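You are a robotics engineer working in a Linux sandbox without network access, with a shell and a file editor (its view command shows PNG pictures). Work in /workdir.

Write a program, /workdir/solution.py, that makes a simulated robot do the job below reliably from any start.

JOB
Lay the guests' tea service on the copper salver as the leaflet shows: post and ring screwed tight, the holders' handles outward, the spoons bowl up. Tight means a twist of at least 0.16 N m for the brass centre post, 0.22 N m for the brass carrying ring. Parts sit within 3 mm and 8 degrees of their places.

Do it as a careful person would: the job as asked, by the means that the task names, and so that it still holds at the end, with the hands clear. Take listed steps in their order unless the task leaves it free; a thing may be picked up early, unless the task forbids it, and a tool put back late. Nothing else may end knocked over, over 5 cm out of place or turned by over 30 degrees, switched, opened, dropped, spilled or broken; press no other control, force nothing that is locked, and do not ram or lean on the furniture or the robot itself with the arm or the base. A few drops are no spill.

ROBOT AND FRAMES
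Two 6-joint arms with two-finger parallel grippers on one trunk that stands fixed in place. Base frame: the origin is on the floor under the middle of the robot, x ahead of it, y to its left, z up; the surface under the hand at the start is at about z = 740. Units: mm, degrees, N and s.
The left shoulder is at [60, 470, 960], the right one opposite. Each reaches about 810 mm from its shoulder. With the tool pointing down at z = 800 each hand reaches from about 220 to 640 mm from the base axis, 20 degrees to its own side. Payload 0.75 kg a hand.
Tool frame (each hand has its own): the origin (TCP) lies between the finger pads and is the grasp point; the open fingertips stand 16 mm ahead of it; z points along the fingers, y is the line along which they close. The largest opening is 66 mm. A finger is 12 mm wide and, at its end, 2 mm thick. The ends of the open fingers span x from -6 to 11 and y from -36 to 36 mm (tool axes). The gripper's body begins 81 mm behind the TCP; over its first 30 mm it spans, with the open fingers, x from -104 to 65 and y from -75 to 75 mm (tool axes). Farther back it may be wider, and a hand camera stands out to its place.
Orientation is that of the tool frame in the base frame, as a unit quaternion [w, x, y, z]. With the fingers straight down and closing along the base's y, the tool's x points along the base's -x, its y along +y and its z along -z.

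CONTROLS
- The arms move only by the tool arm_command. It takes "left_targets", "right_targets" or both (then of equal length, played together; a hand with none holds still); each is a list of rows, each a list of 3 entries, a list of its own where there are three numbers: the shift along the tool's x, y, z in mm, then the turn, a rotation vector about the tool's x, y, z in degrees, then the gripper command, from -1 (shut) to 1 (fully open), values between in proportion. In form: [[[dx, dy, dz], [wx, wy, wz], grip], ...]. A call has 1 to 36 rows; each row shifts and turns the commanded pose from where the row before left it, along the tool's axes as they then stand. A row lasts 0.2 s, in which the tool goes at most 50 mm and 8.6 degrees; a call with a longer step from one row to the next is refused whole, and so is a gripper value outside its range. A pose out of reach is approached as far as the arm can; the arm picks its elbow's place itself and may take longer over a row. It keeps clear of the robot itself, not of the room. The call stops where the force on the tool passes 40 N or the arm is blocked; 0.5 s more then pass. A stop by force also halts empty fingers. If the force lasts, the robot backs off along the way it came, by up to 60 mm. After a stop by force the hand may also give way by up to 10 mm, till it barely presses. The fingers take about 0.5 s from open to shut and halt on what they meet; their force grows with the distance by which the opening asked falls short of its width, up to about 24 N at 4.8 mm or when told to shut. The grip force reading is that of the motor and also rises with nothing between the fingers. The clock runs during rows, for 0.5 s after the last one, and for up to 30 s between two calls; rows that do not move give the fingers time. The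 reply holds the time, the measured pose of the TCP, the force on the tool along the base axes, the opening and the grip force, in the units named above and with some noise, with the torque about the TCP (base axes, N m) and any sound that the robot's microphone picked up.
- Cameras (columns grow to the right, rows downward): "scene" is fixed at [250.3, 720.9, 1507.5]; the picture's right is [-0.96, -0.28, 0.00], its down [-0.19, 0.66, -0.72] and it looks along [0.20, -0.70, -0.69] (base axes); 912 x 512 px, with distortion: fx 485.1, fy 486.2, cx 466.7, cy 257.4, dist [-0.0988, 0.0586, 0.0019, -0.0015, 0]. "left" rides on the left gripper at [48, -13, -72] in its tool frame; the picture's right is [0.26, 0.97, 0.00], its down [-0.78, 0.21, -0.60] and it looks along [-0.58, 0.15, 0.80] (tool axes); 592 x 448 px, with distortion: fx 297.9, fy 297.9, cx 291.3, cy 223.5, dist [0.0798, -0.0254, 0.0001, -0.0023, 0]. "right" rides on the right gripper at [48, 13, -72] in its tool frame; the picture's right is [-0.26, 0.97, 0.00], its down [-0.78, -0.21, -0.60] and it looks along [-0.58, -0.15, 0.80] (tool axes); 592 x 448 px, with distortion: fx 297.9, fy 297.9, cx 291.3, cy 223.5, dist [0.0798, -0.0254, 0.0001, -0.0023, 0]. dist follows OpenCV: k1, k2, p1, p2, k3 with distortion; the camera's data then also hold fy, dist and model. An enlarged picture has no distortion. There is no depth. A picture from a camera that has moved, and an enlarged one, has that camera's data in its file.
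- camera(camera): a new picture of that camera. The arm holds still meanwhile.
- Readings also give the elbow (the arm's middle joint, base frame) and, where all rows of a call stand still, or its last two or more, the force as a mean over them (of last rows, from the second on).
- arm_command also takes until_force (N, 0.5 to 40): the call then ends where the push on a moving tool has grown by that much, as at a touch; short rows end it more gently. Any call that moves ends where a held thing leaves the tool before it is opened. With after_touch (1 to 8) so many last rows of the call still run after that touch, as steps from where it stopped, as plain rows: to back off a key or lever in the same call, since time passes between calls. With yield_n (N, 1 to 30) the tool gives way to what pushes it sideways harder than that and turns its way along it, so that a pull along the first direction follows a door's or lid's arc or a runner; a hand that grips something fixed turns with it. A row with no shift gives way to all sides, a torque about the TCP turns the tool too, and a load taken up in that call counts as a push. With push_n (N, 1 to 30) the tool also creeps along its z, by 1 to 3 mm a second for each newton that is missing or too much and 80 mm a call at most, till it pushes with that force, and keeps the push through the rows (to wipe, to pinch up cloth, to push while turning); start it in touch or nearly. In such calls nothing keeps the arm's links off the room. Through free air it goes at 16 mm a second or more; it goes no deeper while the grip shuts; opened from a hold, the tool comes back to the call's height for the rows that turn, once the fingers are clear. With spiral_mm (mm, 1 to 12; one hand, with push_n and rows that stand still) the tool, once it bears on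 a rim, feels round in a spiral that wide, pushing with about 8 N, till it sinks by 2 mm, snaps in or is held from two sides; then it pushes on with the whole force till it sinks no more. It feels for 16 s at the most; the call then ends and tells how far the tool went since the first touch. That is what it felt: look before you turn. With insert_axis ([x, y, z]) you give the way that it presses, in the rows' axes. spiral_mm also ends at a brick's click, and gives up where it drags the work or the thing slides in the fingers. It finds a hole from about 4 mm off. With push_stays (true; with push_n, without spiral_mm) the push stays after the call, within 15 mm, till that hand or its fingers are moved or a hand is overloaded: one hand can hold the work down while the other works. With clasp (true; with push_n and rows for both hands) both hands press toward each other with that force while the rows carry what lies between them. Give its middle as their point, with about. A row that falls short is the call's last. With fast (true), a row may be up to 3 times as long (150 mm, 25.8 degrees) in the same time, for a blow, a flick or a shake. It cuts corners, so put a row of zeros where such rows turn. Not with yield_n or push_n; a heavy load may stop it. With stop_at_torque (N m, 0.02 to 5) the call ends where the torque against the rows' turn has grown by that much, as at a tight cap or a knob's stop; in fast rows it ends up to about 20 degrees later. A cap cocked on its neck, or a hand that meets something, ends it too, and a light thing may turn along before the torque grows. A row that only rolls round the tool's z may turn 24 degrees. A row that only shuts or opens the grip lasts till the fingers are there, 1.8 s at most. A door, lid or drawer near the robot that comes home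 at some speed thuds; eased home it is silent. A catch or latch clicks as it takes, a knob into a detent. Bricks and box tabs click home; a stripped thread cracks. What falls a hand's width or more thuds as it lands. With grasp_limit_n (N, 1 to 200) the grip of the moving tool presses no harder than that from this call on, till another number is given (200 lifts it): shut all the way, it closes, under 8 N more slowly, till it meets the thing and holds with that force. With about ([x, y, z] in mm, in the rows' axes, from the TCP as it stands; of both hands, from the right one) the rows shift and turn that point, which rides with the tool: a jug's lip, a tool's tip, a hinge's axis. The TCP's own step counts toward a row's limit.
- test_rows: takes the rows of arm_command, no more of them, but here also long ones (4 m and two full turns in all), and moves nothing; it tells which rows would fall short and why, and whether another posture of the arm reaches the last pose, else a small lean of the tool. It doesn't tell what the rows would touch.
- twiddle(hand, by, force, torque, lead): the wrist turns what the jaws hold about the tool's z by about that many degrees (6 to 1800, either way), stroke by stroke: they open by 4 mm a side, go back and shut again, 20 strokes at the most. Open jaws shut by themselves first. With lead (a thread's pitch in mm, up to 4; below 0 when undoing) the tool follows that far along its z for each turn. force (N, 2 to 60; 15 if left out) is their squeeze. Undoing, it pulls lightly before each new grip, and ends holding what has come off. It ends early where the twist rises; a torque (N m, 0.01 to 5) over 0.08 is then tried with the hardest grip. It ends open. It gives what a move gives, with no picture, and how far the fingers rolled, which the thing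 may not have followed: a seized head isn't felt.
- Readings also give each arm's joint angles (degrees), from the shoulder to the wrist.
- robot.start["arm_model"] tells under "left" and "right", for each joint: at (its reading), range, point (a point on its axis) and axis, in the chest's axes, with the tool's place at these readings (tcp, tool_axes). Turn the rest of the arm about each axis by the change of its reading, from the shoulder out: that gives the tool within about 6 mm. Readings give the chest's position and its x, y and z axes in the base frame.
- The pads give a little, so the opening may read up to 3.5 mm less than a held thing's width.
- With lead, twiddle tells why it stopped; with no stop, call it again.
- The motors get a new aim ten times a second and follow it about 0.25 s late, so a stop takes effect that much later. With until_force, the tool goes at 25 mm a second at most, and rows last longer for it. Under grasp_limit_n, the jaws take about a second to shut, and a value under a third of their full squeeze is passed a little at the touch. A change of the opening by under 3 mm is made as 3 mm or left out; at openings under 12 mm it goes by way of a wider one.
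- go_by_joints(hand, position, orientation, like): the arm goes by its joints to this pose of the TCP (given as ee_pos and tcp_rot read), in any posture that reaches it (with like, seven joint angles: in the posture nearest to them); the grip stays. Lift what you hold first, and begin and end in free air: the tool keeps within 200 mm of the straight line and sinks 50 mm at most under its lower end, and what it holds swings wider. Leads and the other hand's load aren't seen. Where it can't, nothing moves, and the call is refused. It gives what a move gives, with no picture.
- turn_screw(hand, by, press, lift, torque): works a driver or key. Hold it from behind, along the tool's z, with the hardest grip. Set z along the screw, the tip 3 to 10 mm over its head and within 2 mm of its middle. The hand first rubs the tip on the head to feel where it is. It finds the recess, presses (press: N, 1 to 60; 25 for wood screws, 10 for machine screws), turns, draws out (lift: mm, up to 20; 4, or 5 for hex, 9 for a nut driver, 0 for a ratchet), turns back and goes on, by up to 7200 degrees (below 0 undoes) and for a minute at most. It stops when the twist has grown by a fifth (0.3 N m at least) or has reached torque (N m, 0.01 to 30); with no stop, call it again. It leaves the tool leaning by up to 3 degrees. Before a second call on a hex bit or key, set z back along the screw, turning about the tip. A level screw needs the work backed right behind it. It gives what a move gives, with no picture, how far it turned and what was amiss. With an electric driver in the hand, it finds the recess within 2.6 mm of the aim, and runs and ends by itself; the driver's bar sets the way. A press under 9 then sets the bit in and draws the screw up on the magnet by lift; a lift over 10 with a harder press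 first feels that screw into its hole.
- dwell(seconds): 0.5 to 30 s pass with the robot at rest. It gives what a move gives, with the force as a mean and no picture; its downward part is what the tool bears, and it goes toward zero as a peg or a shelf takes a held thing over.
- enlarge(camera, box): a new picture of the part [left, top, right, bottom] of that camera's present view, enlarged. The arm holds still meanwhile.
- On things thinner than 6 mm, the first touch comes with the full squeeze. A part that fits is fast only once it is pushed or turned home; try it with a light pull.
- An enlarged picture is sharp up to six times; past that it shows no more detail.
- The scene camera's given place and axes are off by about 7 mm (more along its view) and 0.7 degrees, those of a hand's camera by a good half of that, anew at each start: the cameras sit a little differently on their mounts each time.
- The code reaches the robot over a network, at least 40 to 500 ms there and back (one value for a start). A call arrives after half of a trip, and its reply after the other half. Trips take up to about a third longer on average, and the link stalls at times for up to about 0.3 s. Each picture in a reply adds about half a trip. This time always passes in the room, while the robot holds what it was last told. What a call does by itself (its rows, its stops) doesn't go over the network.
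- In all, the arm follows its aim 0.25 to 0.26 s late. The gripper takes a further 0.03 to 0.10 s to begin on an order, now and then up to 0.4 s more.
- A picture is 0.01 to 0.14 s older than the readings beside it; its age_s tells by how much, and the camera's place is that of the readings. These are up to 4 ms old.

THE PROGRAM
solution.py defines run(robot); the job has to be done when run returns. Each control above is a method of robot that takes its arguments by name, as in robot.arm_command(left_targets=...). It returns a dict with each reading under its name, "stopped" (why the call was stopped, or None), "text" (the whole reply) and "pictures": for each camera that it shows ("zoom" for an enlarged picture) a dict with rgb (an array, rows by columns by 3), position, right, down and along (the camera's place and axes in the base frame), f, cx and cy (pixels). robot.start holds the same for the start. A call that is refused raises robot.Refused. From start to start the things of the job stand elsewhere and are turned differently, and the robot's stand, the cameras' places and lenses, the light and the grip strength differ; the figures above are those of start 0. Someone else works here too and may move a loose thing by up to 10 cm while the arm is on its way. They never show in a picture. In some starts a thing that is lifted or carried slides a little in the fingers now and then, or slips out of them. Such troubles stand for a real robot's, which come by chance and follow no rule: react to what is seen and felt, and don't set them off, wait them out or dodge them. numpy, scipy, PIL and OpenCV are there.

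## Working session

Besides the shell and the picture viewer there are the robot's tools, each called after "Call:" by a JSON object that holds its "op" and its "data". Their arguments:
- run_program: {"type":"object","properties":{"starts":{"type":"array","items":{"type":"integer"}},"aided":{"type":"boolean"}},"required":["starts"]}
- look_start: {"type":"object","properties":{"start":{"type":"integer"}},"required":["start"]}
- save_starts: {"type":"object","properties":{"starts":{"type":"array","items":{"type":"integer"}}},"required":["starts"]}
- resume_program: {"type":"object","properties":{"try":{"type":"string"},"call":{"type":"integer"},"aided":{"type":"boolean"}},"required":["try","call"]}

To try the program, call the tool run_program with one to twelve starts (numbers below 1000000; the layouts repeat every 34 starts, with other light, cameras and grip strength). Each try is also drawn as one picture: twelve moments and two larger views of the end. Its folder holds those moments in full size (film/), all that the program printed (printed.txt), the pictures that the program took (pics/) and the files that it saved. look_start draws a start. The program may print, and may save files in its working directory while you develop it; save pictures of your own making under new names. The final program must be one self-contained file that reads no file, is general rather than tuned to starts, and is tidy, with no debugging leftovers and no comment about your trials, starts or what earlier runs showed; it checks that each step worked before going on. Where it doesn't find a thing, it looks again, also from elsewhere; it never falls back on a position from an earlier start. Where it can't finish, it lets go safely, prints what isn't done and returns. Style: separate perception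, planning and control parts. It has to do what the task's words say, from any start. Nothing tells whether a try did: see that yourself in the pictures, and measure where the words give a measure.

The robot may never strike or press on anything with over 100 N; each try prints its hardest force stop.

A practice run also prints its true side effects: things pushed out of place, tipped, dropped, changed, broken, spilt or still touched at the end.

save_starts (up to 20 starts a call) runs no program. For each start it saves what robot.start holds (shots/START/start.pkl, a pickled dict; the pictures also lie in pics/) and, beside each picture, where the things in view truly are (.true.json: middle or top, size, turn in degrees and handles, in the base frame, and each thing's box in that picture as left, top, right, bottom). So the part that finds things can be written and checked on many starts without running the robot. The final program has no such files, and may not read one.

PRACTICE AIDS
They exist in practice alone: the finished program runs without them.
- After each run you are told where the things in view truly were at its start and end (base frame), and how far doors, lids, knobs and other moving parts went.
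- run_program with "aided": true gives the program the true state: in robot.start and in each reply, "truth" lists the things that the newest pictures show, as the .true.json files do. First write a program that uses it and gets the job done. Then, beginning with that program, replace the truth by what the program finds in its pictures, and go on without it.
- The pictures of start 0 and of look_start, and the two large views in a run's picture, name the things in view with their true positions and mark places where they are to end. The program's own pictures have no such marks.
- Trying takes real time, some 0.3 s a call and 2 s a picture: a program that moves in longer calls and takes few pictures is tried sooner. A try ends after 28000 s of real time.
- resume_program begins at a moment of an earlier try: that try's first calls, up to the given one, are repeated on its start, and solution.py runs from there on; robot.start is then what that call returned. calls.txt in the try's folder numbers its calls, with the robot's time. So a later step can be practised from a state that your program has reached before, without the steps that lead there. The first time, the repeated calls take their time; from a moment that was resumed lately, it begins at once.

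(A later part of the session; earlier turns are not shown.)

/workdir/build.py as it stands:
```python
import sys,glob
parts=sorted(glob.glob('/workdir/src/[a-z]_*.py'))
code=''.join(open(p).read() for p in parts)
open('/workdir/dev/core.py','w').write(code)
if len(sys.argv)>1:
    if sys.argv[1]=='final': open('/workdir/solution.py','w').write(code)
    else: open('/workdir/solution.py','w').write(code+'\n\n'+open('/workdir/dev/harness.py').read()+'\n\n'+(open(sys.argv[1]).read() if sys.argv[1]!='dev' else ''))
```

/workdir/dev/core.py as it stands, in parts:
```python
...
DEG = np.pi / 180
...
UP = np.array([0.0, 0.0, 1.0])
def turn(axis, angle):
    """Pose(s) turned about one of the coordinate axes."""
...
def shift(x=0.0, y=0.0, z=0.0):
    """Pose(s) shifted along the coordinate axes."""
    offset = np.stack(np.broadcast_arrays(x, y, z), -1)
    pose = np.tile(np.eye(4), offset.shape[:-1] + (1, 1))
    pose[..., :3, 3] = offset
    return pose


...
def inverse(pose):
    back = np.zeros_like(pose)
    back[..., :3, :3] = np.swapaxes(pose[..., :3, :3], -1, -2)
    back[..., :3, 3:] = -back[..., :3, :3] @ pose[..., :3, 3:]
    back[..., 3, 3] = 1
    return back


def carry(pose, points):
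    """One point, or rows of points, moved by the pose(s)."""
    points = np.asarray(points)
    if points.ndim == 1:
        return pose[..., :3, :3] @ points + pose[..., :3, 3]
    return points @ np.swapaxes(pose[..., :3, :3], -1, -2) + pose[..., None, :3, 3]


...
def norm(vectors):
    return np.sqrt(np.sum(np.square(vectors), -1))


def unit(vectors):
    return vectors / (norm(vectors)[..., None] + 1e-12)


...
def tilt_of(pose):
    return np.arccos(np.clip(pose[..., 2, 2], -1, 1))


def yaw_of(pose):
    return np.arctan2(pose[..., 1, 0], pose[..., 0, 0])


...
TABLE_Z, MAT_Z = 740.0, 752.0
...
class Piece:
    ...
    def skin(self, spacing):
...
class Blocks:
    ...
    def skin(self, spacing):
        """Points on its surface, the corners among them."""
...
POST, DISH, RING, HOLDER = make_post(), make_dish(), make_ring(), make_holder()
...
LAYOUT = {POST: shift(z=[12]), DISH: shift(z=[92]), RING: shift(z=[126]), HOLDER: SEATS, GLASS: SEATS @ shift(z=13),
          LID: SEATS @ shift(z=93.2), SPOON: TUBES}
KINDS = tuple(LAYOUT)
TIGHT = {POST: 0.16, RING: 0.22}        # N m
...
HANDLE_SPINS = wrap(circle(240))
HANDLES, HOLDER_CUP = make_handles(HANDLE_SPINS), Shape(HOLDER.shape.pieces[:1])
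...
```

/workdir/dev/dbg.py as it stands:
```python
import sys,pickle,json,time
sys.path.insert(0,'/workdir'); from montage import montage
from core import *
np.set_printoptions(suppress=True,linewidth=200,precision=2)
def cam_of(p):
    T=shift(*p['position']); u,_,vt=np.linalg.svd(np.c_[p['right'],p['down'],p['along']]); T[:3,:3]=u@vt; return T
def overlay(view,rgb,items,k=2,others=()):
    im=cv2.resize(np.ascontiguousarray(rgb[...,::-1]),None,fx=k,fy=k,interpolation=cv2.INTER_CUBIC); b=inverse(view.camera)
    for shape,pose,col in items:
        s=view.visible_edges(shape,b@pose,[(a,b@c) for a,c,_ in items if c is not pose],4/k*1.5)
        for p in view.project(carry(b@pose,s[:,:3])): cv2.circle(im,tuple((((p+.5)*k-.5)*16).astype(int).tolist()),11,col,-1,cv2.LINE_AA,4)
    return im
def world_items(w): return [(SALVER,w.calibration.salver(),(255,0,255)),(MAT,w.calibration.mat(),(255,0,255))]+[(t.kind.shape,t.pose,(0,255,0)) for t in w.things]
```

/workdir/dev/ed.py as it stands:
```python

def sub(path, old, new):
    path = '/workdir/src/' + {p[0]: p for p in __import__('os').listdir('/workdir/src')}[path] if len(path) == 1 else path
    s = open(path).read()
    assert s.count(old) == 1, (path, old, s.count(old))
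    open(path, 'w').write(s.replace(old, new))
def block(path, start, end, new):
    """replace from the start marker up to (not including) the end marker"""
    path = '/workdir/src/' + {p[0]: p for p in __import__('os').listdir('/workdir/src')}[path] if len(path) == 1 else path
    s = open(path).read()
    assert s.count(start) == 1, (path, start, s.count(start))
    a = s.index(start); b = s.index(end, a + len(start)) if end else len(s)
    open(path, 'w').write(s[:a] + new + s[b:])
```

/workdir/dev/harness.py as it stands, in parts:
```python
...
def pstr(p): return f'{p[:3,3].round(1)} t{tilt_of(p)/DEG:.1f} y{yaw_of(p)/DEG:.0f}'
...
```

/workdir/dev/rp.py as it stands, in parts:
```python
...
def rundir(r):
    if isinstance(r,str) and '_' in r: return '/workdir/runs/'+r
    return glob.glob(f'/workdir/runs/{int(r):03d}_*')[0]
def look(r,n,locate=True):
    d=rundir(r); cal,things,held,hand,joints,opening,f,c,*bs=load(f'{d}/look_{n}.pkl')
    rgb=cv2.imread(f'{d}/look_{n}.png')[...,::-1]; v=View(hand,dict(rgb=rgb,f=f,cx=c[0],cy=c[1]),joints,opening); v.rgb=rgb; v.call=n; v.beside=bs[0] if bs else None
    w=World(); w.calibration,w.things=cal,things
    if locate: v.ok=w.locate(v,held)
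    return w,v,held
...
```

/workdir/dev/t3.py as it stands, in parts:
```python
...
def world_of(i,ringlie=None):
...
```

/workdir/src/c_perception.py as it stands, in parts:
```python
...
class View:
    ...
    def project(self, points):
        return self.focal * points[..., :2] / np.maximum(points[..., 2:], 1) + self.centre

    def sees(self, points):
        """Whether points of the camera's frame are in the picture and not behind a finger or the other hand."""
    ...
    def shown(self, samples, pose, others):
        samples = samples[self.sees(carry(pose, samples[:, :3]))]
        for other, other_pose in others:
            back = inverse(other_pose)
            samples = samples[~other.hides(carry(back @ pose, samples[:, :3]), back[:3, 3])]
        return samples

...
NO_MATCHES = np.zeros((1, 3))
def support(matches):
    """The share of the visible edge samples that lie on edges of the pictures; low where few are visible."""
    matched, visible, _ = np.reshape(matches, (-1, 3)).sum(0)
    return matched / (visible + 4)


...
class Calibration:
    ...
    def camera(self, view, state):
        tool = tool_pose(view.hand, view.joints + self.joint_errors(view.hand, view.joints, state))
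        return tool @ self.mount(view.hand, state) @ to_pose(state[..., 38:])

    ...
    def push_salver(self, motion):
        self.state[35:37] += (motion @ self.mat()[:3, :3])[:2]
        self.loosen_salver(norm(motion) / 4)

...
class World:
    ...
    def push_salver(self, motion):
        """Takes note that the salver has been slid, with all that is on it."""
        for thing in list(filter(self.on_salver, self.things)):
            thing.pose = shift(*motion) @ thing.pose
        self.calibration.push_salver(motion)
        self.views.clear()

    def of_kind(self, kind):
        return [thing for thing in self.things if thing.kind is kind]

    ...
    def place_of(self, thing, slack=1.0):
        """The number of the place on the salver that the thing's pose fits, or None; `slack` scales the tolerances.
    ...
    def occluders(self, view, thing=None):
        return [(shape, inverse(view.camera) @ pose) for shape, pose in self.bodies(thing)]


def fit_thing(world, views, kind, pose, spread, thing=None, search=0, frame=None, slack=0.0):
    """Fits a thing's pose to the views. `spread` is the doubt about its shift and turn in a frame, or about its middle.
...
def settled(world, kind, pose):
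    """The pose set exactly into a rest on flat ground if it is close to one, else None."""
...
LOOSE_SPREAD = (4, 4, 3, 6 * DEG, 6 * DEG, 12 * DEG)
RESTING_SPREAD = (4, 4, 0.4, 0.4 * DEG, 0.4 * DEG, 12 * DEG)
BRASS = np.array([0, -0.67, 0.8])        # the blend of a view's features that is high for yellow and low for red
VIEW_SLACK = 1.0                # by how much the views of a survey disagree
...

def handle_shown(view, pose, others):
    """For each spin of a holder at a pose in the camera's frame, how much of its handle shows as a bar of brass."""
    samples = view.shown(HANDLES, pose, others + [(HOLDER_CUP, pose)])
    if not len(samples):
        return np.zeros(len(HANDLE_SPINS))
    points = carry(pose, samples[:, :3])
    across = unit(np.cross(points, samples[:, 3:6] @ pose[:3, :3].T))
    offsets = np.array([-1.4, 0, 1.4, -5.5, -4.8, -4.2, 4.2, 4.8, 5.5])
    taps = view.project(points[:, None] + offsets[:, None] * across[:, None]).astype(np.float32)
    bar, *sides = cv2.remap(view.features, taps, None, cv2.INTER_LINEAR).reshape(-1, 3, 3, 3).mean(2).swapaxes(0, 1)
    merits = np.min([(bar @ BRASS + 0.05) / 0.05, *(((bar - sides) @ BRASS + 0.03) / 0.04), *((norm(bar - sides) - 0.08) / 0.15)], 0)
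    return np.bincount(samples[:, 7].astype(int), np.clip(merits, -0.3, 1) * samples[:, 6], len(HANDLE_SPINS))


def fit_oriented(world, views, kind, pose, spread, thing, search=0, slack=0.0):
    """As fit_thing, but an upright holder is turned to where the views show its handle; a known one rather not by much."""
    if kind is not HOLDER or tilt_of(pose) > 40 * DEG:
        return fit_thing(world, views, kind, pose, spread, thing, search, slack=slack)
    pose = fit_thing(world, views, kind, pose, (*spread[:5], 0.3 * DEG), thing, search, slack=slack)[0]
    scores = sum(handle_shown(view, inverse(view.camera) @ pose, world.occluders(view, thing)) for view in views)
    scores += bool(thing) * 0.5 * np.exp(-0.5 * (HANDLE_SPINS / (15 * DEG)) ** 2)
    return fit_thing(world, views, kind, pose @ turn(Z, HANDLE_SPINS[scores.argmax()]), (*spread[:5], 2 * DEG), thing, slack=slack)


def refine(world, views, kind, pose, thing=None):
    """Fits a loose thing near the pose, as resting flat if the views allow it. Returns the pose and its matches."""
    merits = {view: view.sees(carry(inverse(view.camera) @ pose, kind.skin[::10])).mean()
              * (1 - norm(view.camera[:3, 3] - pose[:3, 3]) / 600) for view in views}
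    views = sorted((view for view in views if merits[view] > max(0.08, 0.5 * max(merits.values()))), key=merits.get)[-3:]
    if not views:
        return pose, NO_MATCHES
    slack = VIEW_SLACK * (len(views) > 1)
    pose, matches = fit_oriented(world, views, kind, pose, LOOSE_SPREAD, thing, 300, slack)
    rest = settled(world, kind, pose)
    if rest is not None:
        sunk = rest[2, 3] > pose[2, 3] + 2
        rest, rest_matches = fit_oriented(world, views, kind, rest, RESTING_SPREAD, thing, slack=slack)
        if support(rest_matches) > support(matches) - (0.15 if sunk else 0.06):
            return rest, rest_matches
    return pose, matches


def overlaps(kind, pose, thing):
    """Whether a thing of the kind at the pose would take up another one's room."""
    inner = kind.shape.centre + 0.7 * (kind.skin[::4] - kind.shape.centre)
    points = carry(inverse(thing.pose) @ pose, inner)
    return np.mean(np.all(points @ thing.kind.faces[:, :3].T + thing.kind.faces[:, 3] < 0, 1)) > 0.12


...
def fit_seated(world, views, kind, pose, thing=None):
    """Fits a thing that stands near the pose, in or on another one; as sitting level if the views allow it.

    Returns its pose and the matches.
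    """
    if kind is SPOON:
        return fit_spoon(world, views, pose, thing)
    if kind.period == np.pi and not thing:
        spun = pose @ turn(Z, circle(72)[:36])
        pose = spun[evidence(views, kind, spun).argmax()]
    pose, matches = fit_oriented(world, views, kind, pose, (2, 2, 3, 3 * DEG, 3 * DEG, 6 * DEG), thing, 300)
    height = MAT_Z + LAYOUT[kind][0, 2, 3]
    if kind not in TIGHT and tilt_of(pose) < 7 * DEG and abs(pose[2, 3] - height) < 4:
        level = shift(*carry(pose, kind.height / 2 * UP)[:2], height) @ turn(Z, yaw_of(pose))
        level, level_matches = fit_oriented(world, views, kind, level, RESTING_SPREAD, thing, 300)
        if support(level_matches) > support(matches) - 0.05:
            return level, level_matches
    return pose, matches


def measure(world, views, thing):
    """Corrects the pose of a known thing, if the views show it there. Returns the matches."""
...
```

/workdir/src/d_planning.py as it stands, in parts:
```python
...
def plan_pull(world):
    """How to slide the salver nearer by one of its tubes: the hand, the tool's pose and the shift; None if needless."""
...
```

```bash
cd /workdir/dev; cat > _e.py <<'EOF'
from ed import *
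block('c','def handle_shown(','def overlaps(','''def handle_shown(view, pose, others):
    """For each spin of a holder at a pose in the camera's frame, how much of its handle shows as a bar of brass.

    A second row tells how much of it would be in view.
    """
    samples = view.shown(HANDLES, pose, others + [(HOLDER_CUP, pose)])
    if not len(samples):
        return np.zeros((2, len(HANDLE_SPINS)))
    points = carry(pose, samples[:, :3])
    across = unit(np.cross(points, samples[:, 3:6] @ pose[:3, :3].T))
    offsets = np.array([-1.4, 0, 1.4, -5.5, -4.8, -4.2, 4.2, 4.8, 5.5])
    taps = view.project(points[:, None] + offsets[:, None] * across[:, None]).astype(np.float32)
    bar, *sides = cv2.remap(view.features, taps, None, cv2.INTER_LINEAR).reshape(-1, 3, 3, 3).mean(2).swapaxes(0, 1)
    merits = np.min([(bar @ BRASS + 0.05) / 0.05, *(((bar - sides) @ BRASS + 0.03) / 0.04), *((norm(bar - sides) - 0.08) / 0.15)], 0)
    return np.array([np.bincount(samples[:, 7].astype(int), share * samples[:, 6], len(HANDLE_SPINS))
                     for share in (np.clip(merits, -0.3, 1), 1)])


def fit_oriented(world, views, kind, pose, spread, thing, search=0, slack=0.0):
    """As fit_thing, but an upright holder is turned to where the views show its handle.

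    A known one is rather not turned by much, and all the less where its handle is out of view.
    """
    if kind is not HOLDER or tilt_of(pose) > 40 * DEG:
        return fit_thing(world, views, kind, pose, spread, thing, search, slack=slack)
    pose = fit_thing(world, views, kind, pose, (*spread[:5], 0.3 * DEG), thing, search, slack=slack)[0]
    scores, in_view = sum(handle_shown(view, inverse(view.camera) @ pose, world.occluders(view, thing)) for view in views)
    scores += bool(thing) * (0.5 + 0.4 * (len(views) - in_view[0])) * np.exp(-0.5 * (HANDLE_SPINS / (15 * DEG)) ** 2)
    return fit_thing(world, views, kind, pose @ turn(Z, HANDLE_SPINS[scores.argmax()]), (*spread[:5], 2 * DEG), thing, slack=slack)


def rather_at_rest(free, resting, margin):
    """The best of the fits of a thing at rest, unless the free fit has more support by the margin."""
    return max([free] + resting, key=lambda fitted: support(fitted[1]) - margin * (fitted is free))


def refine(world, views, kind, pose, thing=None):
    """Fits a loose thing near the pose, as resting flat if the views allow it. Returns the pose and its matches."""
    merits = {view: view.sees(carry(inverse(view.camera) @ pose, kind.skin[::10])).mean()
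              * (1 - norm(view.camera[:3, 3] - pose[:3, 3]) / 600) for view in views}
    views = sorted((view for view in views if merits[view] > max(0.08, 0.5 * max(merits.values()))), key=merits.get)[-3:]
    if not views:
        return pose, NO_MATCHES
    slack = VIEW_SLACK * (len(views) > 1)
    free = fit_oriented(world, views, kind, pose, LOOSE_SPREAD, thing, 300, slack)
    near, former = settled(world, kind, free[0]), settled(world, kind, pose) if thing else None
    resting = [fit_oriented(world, views, kind, rest, RESTING_SPREAD, thing, search, slack)
               for rest, search in ((near, 0), (former, 300)) if rest is not None]
    sunk = near is not None and near[2, 3] > free[0][2, 3] + 2
    return rather_at_rest(free, resting, 0.15 if sunk or former is not None else 0.06)


''')
sub('c','''    pose, matches = fit_oriented(world, views, kind, pose, (2, 2, 3, 3 * DEG, 3 * DEG, 6 * DEG), thing, 300)
    height = MAT_Z + LAYOUT[kind][0, 2, 3]
    if kind not in TIGHT and tilt_of(pose) < 7 * DEG and abs(pose[2, 3] - height) < 4:
        level = shift(*carry(pose, kind.height / 2 * UP)[:2], height) @ turn(Z, yaw_of(pose))
        level, level_matches = fit_oriented(world, views, kind, level, RESTING_SPREAD, thing, 300)
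        if support(level_matches) > support(matches) - 0.05:
            return level, level_matches
    return pose, matches
''','''    free = fit_oriented(world, views, kind, pose, (2, 2, 3, 3 * DEG, 3 * DEG, 6 * DEG), thing, 300)
    height = MAT_Z + LAYOUT[kind][0, 2, 3]
    rests = [shift(*carry(near, kind.height / 2 * UP)[:2], height) @ turn(Z, yaw_of(near)) for near in (free[0], pose)
             if kind not in TIGHT and tilt_of(near) < 7 * DEG and abs(near[2, 3] - height) < 4]
    return rather_at_rest(free, [fit_oriented(world, views, kind, rest, RESTING_SPREAD, thing, 300) for rest in rests], 0.12)
''')
EOF
python3 _e.py; cd ..; python3 build.py; cd dev
cat > t85.py <<'EOF'
# re-measure all logged sights with the current code
from rp import *
import re
for r in sys.argv[1:]:
    L=open(rundir(r)+'/out.txt').read().split('\n')
    for i,l in enumerate(L):
        m=re.match(r'\[(\d+) .*(refine|seated) (holder|lid|glass|dish|post) \[([^\]]*)\] t(\S+) y(\S+)',l)
        if not m or not ('locate' in L[i-1] and 'True' in L[i-1]): continue
        if not (1.0<float(m.group(5))<60 or 'SETBACK' in L[i+1]+L[i+2]): continue
        n=int(m.group(1)); kind={k.name:k for k in KINDS}[m.group(3)]
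        w,v,held=look(r,n); at=np.array(m.group(4).split(),float)
        if not w.of_kind(kind): continue
        t=min(w.of_kind(kind),key=lambda t:norm(t.pose[:3,3]-at))
        if norm(t.pose[:3,3]-at)>15: continue
        b=t.pose; mt=measure(w,[v],t)
        print(r[-2:],n,m.group(2),kind.name,'before t%.1f y%.0f'%(tilt_of(b)/DEG,yaw_of(b)/DEG),'| was t',m.group(5),'y',m.group(6),'| now',pstr(t.pose),round(support(mt),2),'place',w.place_of(t), 'SB' if 'SETBACK' in L[i+1]+L[i+2] else '',flush=True)
EOF
(timeout 550 python3 t85.py 038_start59 038_start62 038_start58 > /tmp/a.txt & timeout 550 python3 t85.py 038_start60 038_start61 038_start63 036_start56 > /tmp/b.txt; wait); cat /tmp/a.txt /tmp/b.txt | cut -c1-150
```

```text
59 441 refine holder before t0.8 y90 | was t 4.5 y 89 | now [570.7 215.1 751.5] t0.4 y90 0.62 place None 
59 444 refine holder before t4.5 y89 | was t 5.7 y 88 | now [571.  215.5 751.7] t0.2 y89 0.68 place None 
59 455 refine holder before t0.1 y90 | was t 5.5 y 90 | now [484.8 215.4 751.5] t0.2 y90 0.67 place None 
59 458 refine holder before t5.5 y90 | was t 7.3 y 90 | now [487.6 211.1 752. ] t7.3 y90 0.68 place None 
59 478 seated holder before t0.5 y-0 | was t 4.4 y 173 | now [491.1  41.  755.3] t0.4 y-0 0.6 place 0 SB
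59 482 refine holder before t4.4 y173 | was t 0.1 y 0 | now [490.4  39.3 755.2] t0.1 y0 0.65 place None SB
59 505 seated holder before t0.0 y-1 | was t 0.3 y -7 | now [489.7  40.5 755.2] t0.1 y-7 0.6 place None SB
59 509 refine holder before t0.3 y-7 | was t 3.0 y -11 | now [490.   41.8 754.8] t0.1 y-9 0.55 place None 
59 512 refine holder before t3.0 y-11 | was t 3.1 y 104 | now [489.2  41.3 756.4] t0.6 y-12 0.4 place None SB
59 518 refine holder before t3.1 y104 | was t 0.4 y -14 | now [490.   40.1 755.4] t0.4 y-11 0.64 place None SB
59 576 refine holder before t0.9 y90 | was t 2.5 y 90 | now [399.7 212.6 751.8] t0.1 y91 0.62 place None 
59 639 seated holder before t0.2 y89 | was t 3.9 y 91 | now [410.9 119.8 755.7] t0.2 y89 0.65 place 1 
62 482 refine holder before t0.8 y90 | was t 2.8 y 90 | now [453.5 315.3 751.8] t0.6 y90 0.76 place None 
62 507 seated holder before t0.3 y-91 | was t 0.4 y -81 | now [491.6  37.5 755.1] t0.3 y-81 0.72 place None SB
62 559 refine holder before t0.9 y90 | was t 2.2 y 89 | now [625.5 314.5 751.1] t0.3 y90 0.69 place None 
62 721 seated glass before t0.3 y120 | was t 0.6 y 118 | now [411.6 116.2 767.9] t0.6 y122 0.77 place None SB
62 728 refine glass before t0.5 y117 | was t 1.1 y 115 | now [413.3 118.2 768.1] t0.9 y117 0.67 place 2 
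62 812 refine lid before t0.2 y0 | was t 0.0 y -0 | now [ 548.4 -288.4  739.5] t0.2 y0 0.07 place None SB
60 389 refine holder before t1.3 y89 | was t 2.4 y 83 | now [628.2 359.6 751.6] t1.1 y89 0.78 place None 
60 413 refine holder before t0.3 y30 | was t 0.6 y 36 | now [391.8 -16.4 751.9] t0.6 y36 0.77 place None SB
60 417 refine holder before t0.3 y89 | was t 4.6 y 89 | now [542.5 360.9 751.1] t0.6 y89 0.72 place None 
60 420 refine holder before t4.6 y89 | was t 7.6 y 85 | now [543.  360.8 751.5] t0.2 y83 0.67 place None 
60 478 refine holder before t0.5 y92 | was t 0.0 y 111 | now [456.6 362.6 751.1] t0.5 y92 0.05 place None SB
60 489 refine holder before t0.6 y36 | was t 2.7 y 35 | now [391.6 -15.8 751.6] t0.2 y37 0.64 place None 
60 515 seated holder before t0.8 y89 | was t 1.7 y 89 | now [491.3 244.5 755.6] t0.1 y89 0.7 place 1 
60 522 refine holder before t0.0 y88 | was t 3.5 y 88 | now [395.  394.6 751.9] t0.2 y88 0.65 place None 
60 756 seated lid before t0.7 y149 | was t 0.2 y 147 | now [493.  244.2 848.5] t0.2 y147 0.93 place None SB
60 785 refine lid before t7.5 y-0 | was t 7.4 y 0 | now [ 539.2 -218.1  742.5] t7.4 y0 0.88 place None 
60 788 refine lid before t7.4 y0 | was t 7.2 y 0 | now [ 539.  -218.5  742.9] t7.2 y0 0.89 place None 
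61 479 seated holder before t0.3 y-91 | was t 2.1 y -91 | now [465.1  79.5 755.1] t1.1 y-91 0.53 place 3 
61 513 refine holder before t0.5 y90 | was t 4.9 y 91 | now [583.6 362.9 751.6] t0.9 y91 0.54 place None 
61 516 refine holder before t4.9 y91 | was t 4.0 y 90 | now [583.6 363.1 751.1] t1.2 y90 0.61 place None 
61 540 seated holder before t0.5 y179 | was t 2.6 y 177 | now [384.8 161.6 756. ] t0.3 y178 0.47 place 2 
61 586 seated glass before t0.3 y-84 | was t 1.7 y -84 | now [546.9 156.  769. ] t0.1 y-85 0.48 place 0 SB
61 588 refine glass before t1.7 y-84 | was t 2.1 y -84 | now [546.7 155.1 768. ] t0.4 y-84 0.55 place 0 
61 799 seated lid before t0.9 y142 | was t 1.2 y 142 | now [465.5 237.9 848.9] t0.2 y142 0.66 place 1 
63 705 refine lid before t19.7 y0 | was t 18.7 y -0 | now [ 495.6 -252.9  746.4] t18.7 y-0 0.87 place None 
63 708 refine lid before t18.7 y-0 | was t 18.3 y -0 | now [ 496.1 -253.1  746.6] t18.3 y-2 0.84 place None 
56 407 refine holder before t0.6 y91 | was t 3.7 y 90 | now [321.4 365.5 751.9] t1.0 y91 0.65 place None 
56 410 refine holder before t3.7 y90 | was t 2.8 y 89 | now [320.6 365.4 751.8] t0.3 y90 0.65 place None 
56 431 refine holder before t0.1 y90 | was t 0.0 y 110 | now [407.  363.5 751.8] t0.1 y90 0.02 place None SB
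56 468 seated holder before t0.3 y-90 | was t 3.2 y -91 | now [445.4  88.1 755.2] t0.4 y-90 0.64 place 3 
56 491 seated holder before t0.5 y90 | was t 2.9 y 85 | now [447.1 246.7 755.6] t0.2 y90 0.63 place 1 SB
56 562 seated post before t0.3 y-31 | was t 4.2 y -30 | now [446.1 166.7 763.7] t0.4 y-30 0.74 place 0 
56 586 seated glass before t0.1 y104 | was t 2.5 y 104 | now [525.  167.4 768.5] t0.4 y104 0.6 place 0 SB
56 590 refine glass before t2.5 y104 | was t 1.8 y 105 | now [522.7 169.4 767.1] t2.1 y104 0.61 place None 
56 593 refine glass before t1.8 y105 | was t 1.7 y 105 | now [524.6 170.5 767.6] t1.7 y105 0.63 place None 
56 604 refine glass before t1.7 y-90 | was t 3.4 y -90 | now [528.5 170.7 768.1] t2.6 y-91 0.68 place None 
56 1076 seated post before t4.2 y-31 | was t 3.8 y -31 | now [449.6 165.4 763.7] t3.0 y-31 0.59 place 0 
56 1108 refine holder before t0.3 y-0 | was t 0.3 y 1 | now [347.4 369.2 752.6] t0.3 y-0 0.37 place None SB
56 1221 refine holder before t0.5 y77 | was t 0.2 y 98 | now [345.4 370.9 751.9] t0.5 y77 0.3 place None SB
56 1250 refine holder before t0.4 y150 | was t 0.4 y 125 | now [344.9 370.6 751.5] t0.7 y150 0.4 place None SB
56 1307 refine holder before t0.2 y151 | was t 0.0 y 26 | now [345.2 371.1 751.9] t0.2 y151 0.06 place None SB
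56 1334 refine holder before t0.2 y163 | was t 10.8 y 162 | now [388.8 337.6 751.9] t0.2 y163 0.11 place None SB
```

```bash
cd /workdir; sed -n '/^def plan_watch/,$p' src/d_planning.py; cat dev/t3.py; python3 lay.py | head -40 | cut -c1-150
```

```text
def plan_watch(world, clutter, hand, joints, pose, direction):
    """The postures from which a hand's camera best shows the handle of a spoon at a pose, looking along a direction."""
    handle = carry(pose, np.linspace(0, 70, 11)[:, None] * UP)
    cameras, postures = viewpoints(clutter, hand, np.tile(handle[3], (10000, 1)), (0.6, 1.05), (260, 460))
    rays = cameras[:, :3, 3] - handle[0]
    merits = np.abs(rays @ direction) / norm(rays) ** 2 * (1 - 0.1 * np.abs(postures - joints).max(1))
    tried = np.argsort(-merits)[::4]
    for i in tried:
        merits[i] *= (1.02 - np.any([shape.hides(carry(inverse(at), handle), carry(inverse(at), cameras[i, :3, 3]))
                                     for shape, at in world.bodies()], 0).mean()) ** 1.5
    return postures[tried[np.argsort(-merits[tried])[:6]]]


PULL = 38.0                 # how far from the middle of the mat the salver may be drawn
PULL_OPENING, PULL_BACK = 40.0, 45.0
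EASY_DISTANCE = 556.0       # from a shoulder to where its hand works upright over the post


def plan_pull(world):
    """How to slide the salver nearer by one of its tubes: the hand, the tool's pose and the shift; None if needless."""
    salver, mat = world.calibration.salver(), world.calibration.mat()
    hand, other = sorted(SIDE, key=lambda hand: norm((salver[:3, 3] - SHOULDER[hand])[:2]))

    def remoteness(spots):
        return norm(spots - SHOULDER[hand][:2]) + 0.35 * norm(spots - SHOULDER[other][:2])

    ways = np.linspace(salver[:2, 3], carry(mat @ turn(Z, circle(36)), [PULL, 0, 0])[:, :2], 7)[1:]
    loose = [carry(thing.pose, thing.kind.hull) for thing in world.things if not world.on_salver(thing)]
    room = cKDTree(np.vstack(loose + [carry(mat, MAT_SKIN)])[:, :2]).query(ways)[0]
    costs = remoteness(ways) + 10 * np.maximum(SALVER_RADIUS + 12 - np.minimum.accumulate(room), 0)
    if norm((salver[:3, 3] - SHOULDER[hand])[:2]) < EASY_DISTANCE or costs.min() > remoteness(salver[:2, 3]) - 25:
        return None
    pull = np.r_[ways.reshape(-1, 2)[costs.argmin()] - salver[:2, 3], 0]
    tube = max(salver @ TUBES, key=lambda tube: tube[:3, 3] @ pull)
    tools = tube @ turn(Z, circle(12)) @ turn(Y, np.pi) @ shift(-3, 0, -29)
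    joints = joints_for(hand, tools)
    tools, joints = tools[np.isfinite(strain(joints))], joints[np.isfinite(strain(joints))]
    costs = strain(joints) + Clutter(world).cost(hand, joints, np.full(len(joints), PULL_OPENING))
    return (hand, tools[costs.argmin()], pull) if np.isfinite(costs).any() else None
# offline planning feasibility from truth layouts
from dbg import *
import os; os.chdir('/workdir'); from lay import truth
def world_of(i,ringlie=None):
    T=truth(i); w=World(); c=[t for t in T if 'salver' in t['name']][0]['centre']; w.calibration.state[32:34]=c[:2]; M=w.calibration.mat(); rng=np.random.default_rng(i)
    for t in T:
        n=t['name'].split()[-1]; k={'holder':HOLDER,'glass':GLASS,'lid':LID,'dish':DISH}.get(n)
        if k is None: continue
        yaw=t['yaw']*DEG; R=turn(Z,yaw)
        if t['tilt']>60: R=turn(Z,yaw+np.pi/2*(1 if i%2 else -1))@turn(X,t['tilt']*DEG)
        elif t['tilt']>3:
            d=carry(inverse(M),np.array(t['centre'],float)); out=np.array([-1.,0,0]) if d[0]<-135 else np.array([0,np.sign(d[1]),0])
            R=turned_about(np.zeros(3),np.cross(UP,out)*t['tilt']*DEG)@R
        P=shift(*(np.array(t['centre'])-carry(R,k.shape.centre)))@R
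        w.things.append(Thing(k,P))
    w.things+=[Thing(LID,M@shift(139,-318)) for _ in range(4-len(w.of_kind(LID)))]
    w.things+=[Thing(SPOON,s@turn(Z,np.pi/2)) for s in M@STANDS]+[Thing(POST,M@shift(73,-205))]
    if i%2: R=stood(RING,turn(Z,[rng.uniform(0,6.3)])@turn(X,99*DEG),carry(M,[[-4,-190.,0]]),np.array([MAT_Z]))[0,0]
    else: R=M@shift(-4,-205)@turn(Z,rng.uniform(0,3))
    w.things.append(Thing(RING,R)); return w
if __name__=='__main__':
  for k in KINDS: t=time.time(); print(k.name,len(grasps_of(k).width),round(time.time()-t,1),end='; ')
  print()
  for i in map(int,sys.argv[1:]):
    w=world_of(i); o=f'{i} {w.calibration.state[32:34]}: '; t0=time.time()
    pp=plan_pull(w)
    if pp: o+=f'pull {pp[2].round()}'; w.calibration.push_salver(pp[2])
    for k in KINDS:
        if os.environ.get('ONLY') and k.name not in os.environ['ONLY']:
            for n,(t,p) in enumerate(zip(w.of_kind(k),w.calibration.salver()@LAYOUT[k])): t.pose,t.place=p,n
            continue
        o+=' |'+k.name[:3]
        for n in [p.name for p in places_for(w,k)]:
            for att in range(4):
                pl=[p for p in places_for(w,k) if p.name==n][0]
                th=[t for t in w.of_kind(k) if t.place is None]; th=[t for t in th if on_salver(w,t)] or th
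                if not th: o+=' nothing'; break
                P=plan_transfer(w,th,pl,{},np.inf) or plan_transfer(w,th,pl,{},CLOSE_COST)
                if P is None: o+=f' {n}:NONE'; break
                gi,tool=plan_grip(w,P,0); g=grasps_of(k)[gi]; cl=Clutter(w,P.thing)
                sock=lambda p:('T0 T1 T2 T3 S0 S1 S2 S3'.split()[norm(w.sockets()[:,:2,3]-p[:2,3]).argmin()])
                if P.tipping: pl.allow_tipping()
                r=plan_release(cl,P.hand,g,[P.via or pl]); o+=(' '+sock(P.thing.pose)+'>'+sock(r[1]) if k is SPOON else ''); P.thing.pose=r[1]
                a=joints_for(P.hand,within_reach(P.hand,shift(z=50)@tool)[0]); b=joints_for(P.hand,within_reach(P.hand,shift(z=r[0].depth+HOVER)@r[1]@g.pose)[0])
                rt=plan_route(cl,P.hand,a,b,g.width,carry(inverse(g.pose),k.skin))
                o+=f" {n}{P.hand[0].upper()}{'~' if P.via else ''}{P.cost:.1f}(w{g.width:.0f},{180-tilt_of(g.pose)/DEG:.0f}°)"+('' if rt else 'NOROUTE')
                if P.via is None: P.thing.place=n; break
    print(o,round(time.time()-t0),'s',flush=True)
0: salver [485.0, 70.0] -90.0 cam [ 250.  721. 1508.] L[ 288.   14. 1047.] R[ 325. -341. 1090.] n=16
    glass(352,373,795 y-81) lid(534,-326,758 y93) lid(607,-323,758 y92) dish(383,-135,769 y-90) 
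1: salver [485.0, 120.0] -90.0 cam [  21.  850. 1395.] L[349.  42. 960.] R[ 400. -354. 1022.] n=16
    glass(365,533,783 y26) holder(332,309,774 y138) lid(346,-213,770 y20) lid(448,-162,770 y23) lid(619,-289,758 y89) dish(327,-95,767 y-4 T27) 
2: salver [385.0, 120.0] -90.0 cam [-224. -549. 1413.] L[ 287.   19. 1042.] R[ 408. -383. 1059.] n=16
    glass(226,560,765 y-168 T86) lid(246,-224,770 y-69) lid(347,-193,770 y-88) lid(356,-266,761 y2 T7) dish(253,-77,769 y-4) 
3: salver [485.0, 220.0] -90.0 cam [ 260. 1016. 1464.] L[ 336.  106. 1030.] R[ 332. -118.  998.] n=16
    glass(332,669,765 y11 T86) lid(380,-106,770 y13) lid(493,-181,758 y-81) dish(339,22,769 y74) 
4: salver [485.0, 220.0] -90.0 cam [ 156. 1049. 1420.] L[ 371.  191. 1021.] R[ 321. -146. 1021.] n=16
    glass(367,672,765 y167 T86) glass(681,645,765 y-22 T86) holder(349,413,774 y58) lid(318,-96,765 y98 T21) lid(444,-178,758 y-177) dish(372,26,769 y
5: salver [385.0, 70.0] -90.0 cam [ -74. -494. 1622.] L[351.  20. 969.] R[ 322. -393. 1033.] n=16
    glass(229,515,765 y-153 T86) dish(283,-135,769 y-90) 
6: salver [485.0, 120.0] -90.0 cam [  56. 1094. 1624.] L[342.  84. 985.] R[ 339. -245. 1082.] n=16
    glass(360,426,795 y-143) lid(320,-226,766 y83 T23) lid(430,-253,766 y65 T25) lid(590,-271,758 y89) dish(383,-85,769 y-90) 
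7: salver [435.0, 120.0] -90.0 cam [  99. -503. 1651.] L[ 379.  642. 1030.] R[ 434. -407. 1056.] n=16
    glass(319,504,783 y-40) holder(257,302,763 y-173 T25) lid(274,-212,767 y48 T29) lid(403,-218,770 y-96) lid(489,-289,758 y16) dish(294,-64,769 y-89
8: salver [485.0, 120.0] -90.0 cam [ 163.  742. 1600.] L[346.  66. 960.] R[ 350. -228. 1061.] n=16
    glass(367,475,795 y-31) lid(315,-183,765 y78 T19) lid(399,-205,770 y93) lid(579,-286,758 y-42) dish(383,-85,769 y-90) 
9: salver [485.0, 120.0] -90.0 cam [ 214.  617. 1589.] L[ 280.   71. 1054.] R[ 406. -304.  992.] n=16
    lid(353,-198,770 y-24) lid(525,-273,758 y-5) dish(324,-70,766 y149 T23) 
10: salver [485.0, 70.0] -90.0 cam [  96.  655. 1685.] L[ 389.  623. 1041.] R[ 398. -325. 1018.] n=16
    glass(346,512,765 y174 T86) dish(383,-135,769 y-90) 
11: salver [485.0, 170.0] -90.0 cam [-331.  825. 1831.] L[ 356.  679. 1008.] R[ 377. -231. 1044.] n=16
    glass(343,612,765 y175 T86) lid(360,-129,770 y-178) lid(448,-106,770 y-1) lid(458,-244,758 y-54) lid(618,-246,758 y-111) dish(353,-24,769 y88) 
12: salver [485.0, 120.0] -90.0 cam [ 235. -480. 1666.] L[ 286.   32. 1039.] R[ 470. -349. 1012.] n=16
    glass(369,386,795 y-44) holder(365,296,774 y-176) lid(371,-224,770 y-77) lid(576,-281,758 y158) dish(441,-82,769 y-179) 
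13: salver [385.0, 170.0] -90.0 cam [ -60.  837. 1510.] L[ 343.   82. 1020.] R[ 343. -239. 1041.] n=16
    glass(264,602,765 y176 T86) glass(638,466,765 y90 T86) lid(260,-164,770 y-61) dish(242,-30,769 y76) 
14: salver [485.0, 70.0] -90.0 cam [ 207.  818. 1474.] L[347.  62. 994.] R[ 359. -356. 1012.] n=16
    glass(325,473,783 y-91) lid(321,-252,766 y-149 T24) dish(352,-148,769 y164) 
15: salver [535.0, 170.0] -90.0 cam [-139. 1176. 1562.] L[ 343.   81. 1015.] R[ 356. -219. 1046.] n=16
    glass(377,618,765 y-1 T86) holder(404,363,774 y120) lid(362,-119,764 y0 T17) lid(472,-235,758 y123) dish(433,-35,769 y-90) 
16: salver [385.0, 170.0] -90.0 cam [-145. -474. 1495.] L[ 340.   92. 1023.] R[ 389. -230. 1002.] n=16
    glass(280,615,765 y175 T86) lid(251,-165,770 y-19) lid(344,-241,758 y71) dish(236,-56,769 y-173) 
17: salver [385.0, 120.0] -90.0 cam [-388. 1377. 1793.] L[350.  35. 986.] R[ 414. -398. 1087.] n=16
    glass(233,516,783 y99) holder(247,305,774 y-22) lid(222,-227,766 y-44 T25) lid(414,-290,758 y67) dish(283,-85,769 y-90) 
18: salver [435.0, 70.0] -90.0 cam [ -115. -1048.  2139.] L[350.  29. 959.] R[ 304. -344. 1038.] n=16
    glass(289,514,765 y0 T86) lid(337,-225,770 y169) lid(371,-334,758 y-100) lid(474,-329,758 y74) dish(333,-135,769 y-90) 
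19: salver [435.0, 170.0] -90.0 cam [ 270.  815. 1499.] L[ 283.   59. 1056.] R[ 368. -259. 1085.] n=16
    lid(265,-141,765 y-97 T19) lid(348,-154,770 y-12) lid(495,-227,758 y17) dish(377,-26,769 y89) Exception ignored on flushing sys.stdout:
BrokenPipeError: [Errno 32] Broken pipe
```

```bash
cd /workdir/dev; cat > t86.py <<'EOF'
from t3 import *
for i in range(34):
    w=world_of(i); o=f'{i} {w.calibration.state[32:34]}: '
    for _ in range(3):
        pp=plan_pull(w)
        if not pp: break
        o+=f' pull {pp[0]} {pp[2][:2].round()}'; w.push_salver(pp[2]*0.9)
    print(o,flush=True)
EOF
python3 t86.py; cd ..; python3 build.py dev
```

```text
0 [485.  70.]:  pull left [-36.  13.]
1 [485. 120.]: 
2 [385. 120.]: 
3 [485. 220.]: 
4 [485. 220.]: 
5 [385.  70.]: 
6 [485. 120.]: 
7 [435. 120.]: 
8 [485. 120.]: 
9 [485. 120.]: 
10 [485.  70.]:  pull left [-36.  13.]
11 [485. 170.]: 
12 [485. 120.]: 
13 [385. 170.]: 
14 [485.  70.]:  pull left [-36.  13.]
15 [535. 170.]:  pull left [-37.   7.]
16 [385. 170.]: 
17 [385. 120.]: 
18 [435.  70.]: 
19 [435. 170.]: 
20 [385.  70.]: 
21 [485.  70.]:  pull left [-36.  13.]
22 [435. 170.]: 
23 [435.  20.]:  pull left [-33.  19.]
24 [535. 170.]:  pull left [-37.   7.]
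25 [435.  20.]:  pull left [-33.  19.]
26 [485. 170.]: 
27 [435. 170.]: 
28 [485. 120.]: 
29 [435. 120.]: 
30 [385.  70.]: 
31 [435. 170.]: 
32 [435.  70.]: 
33 [435. 120.]: 
```

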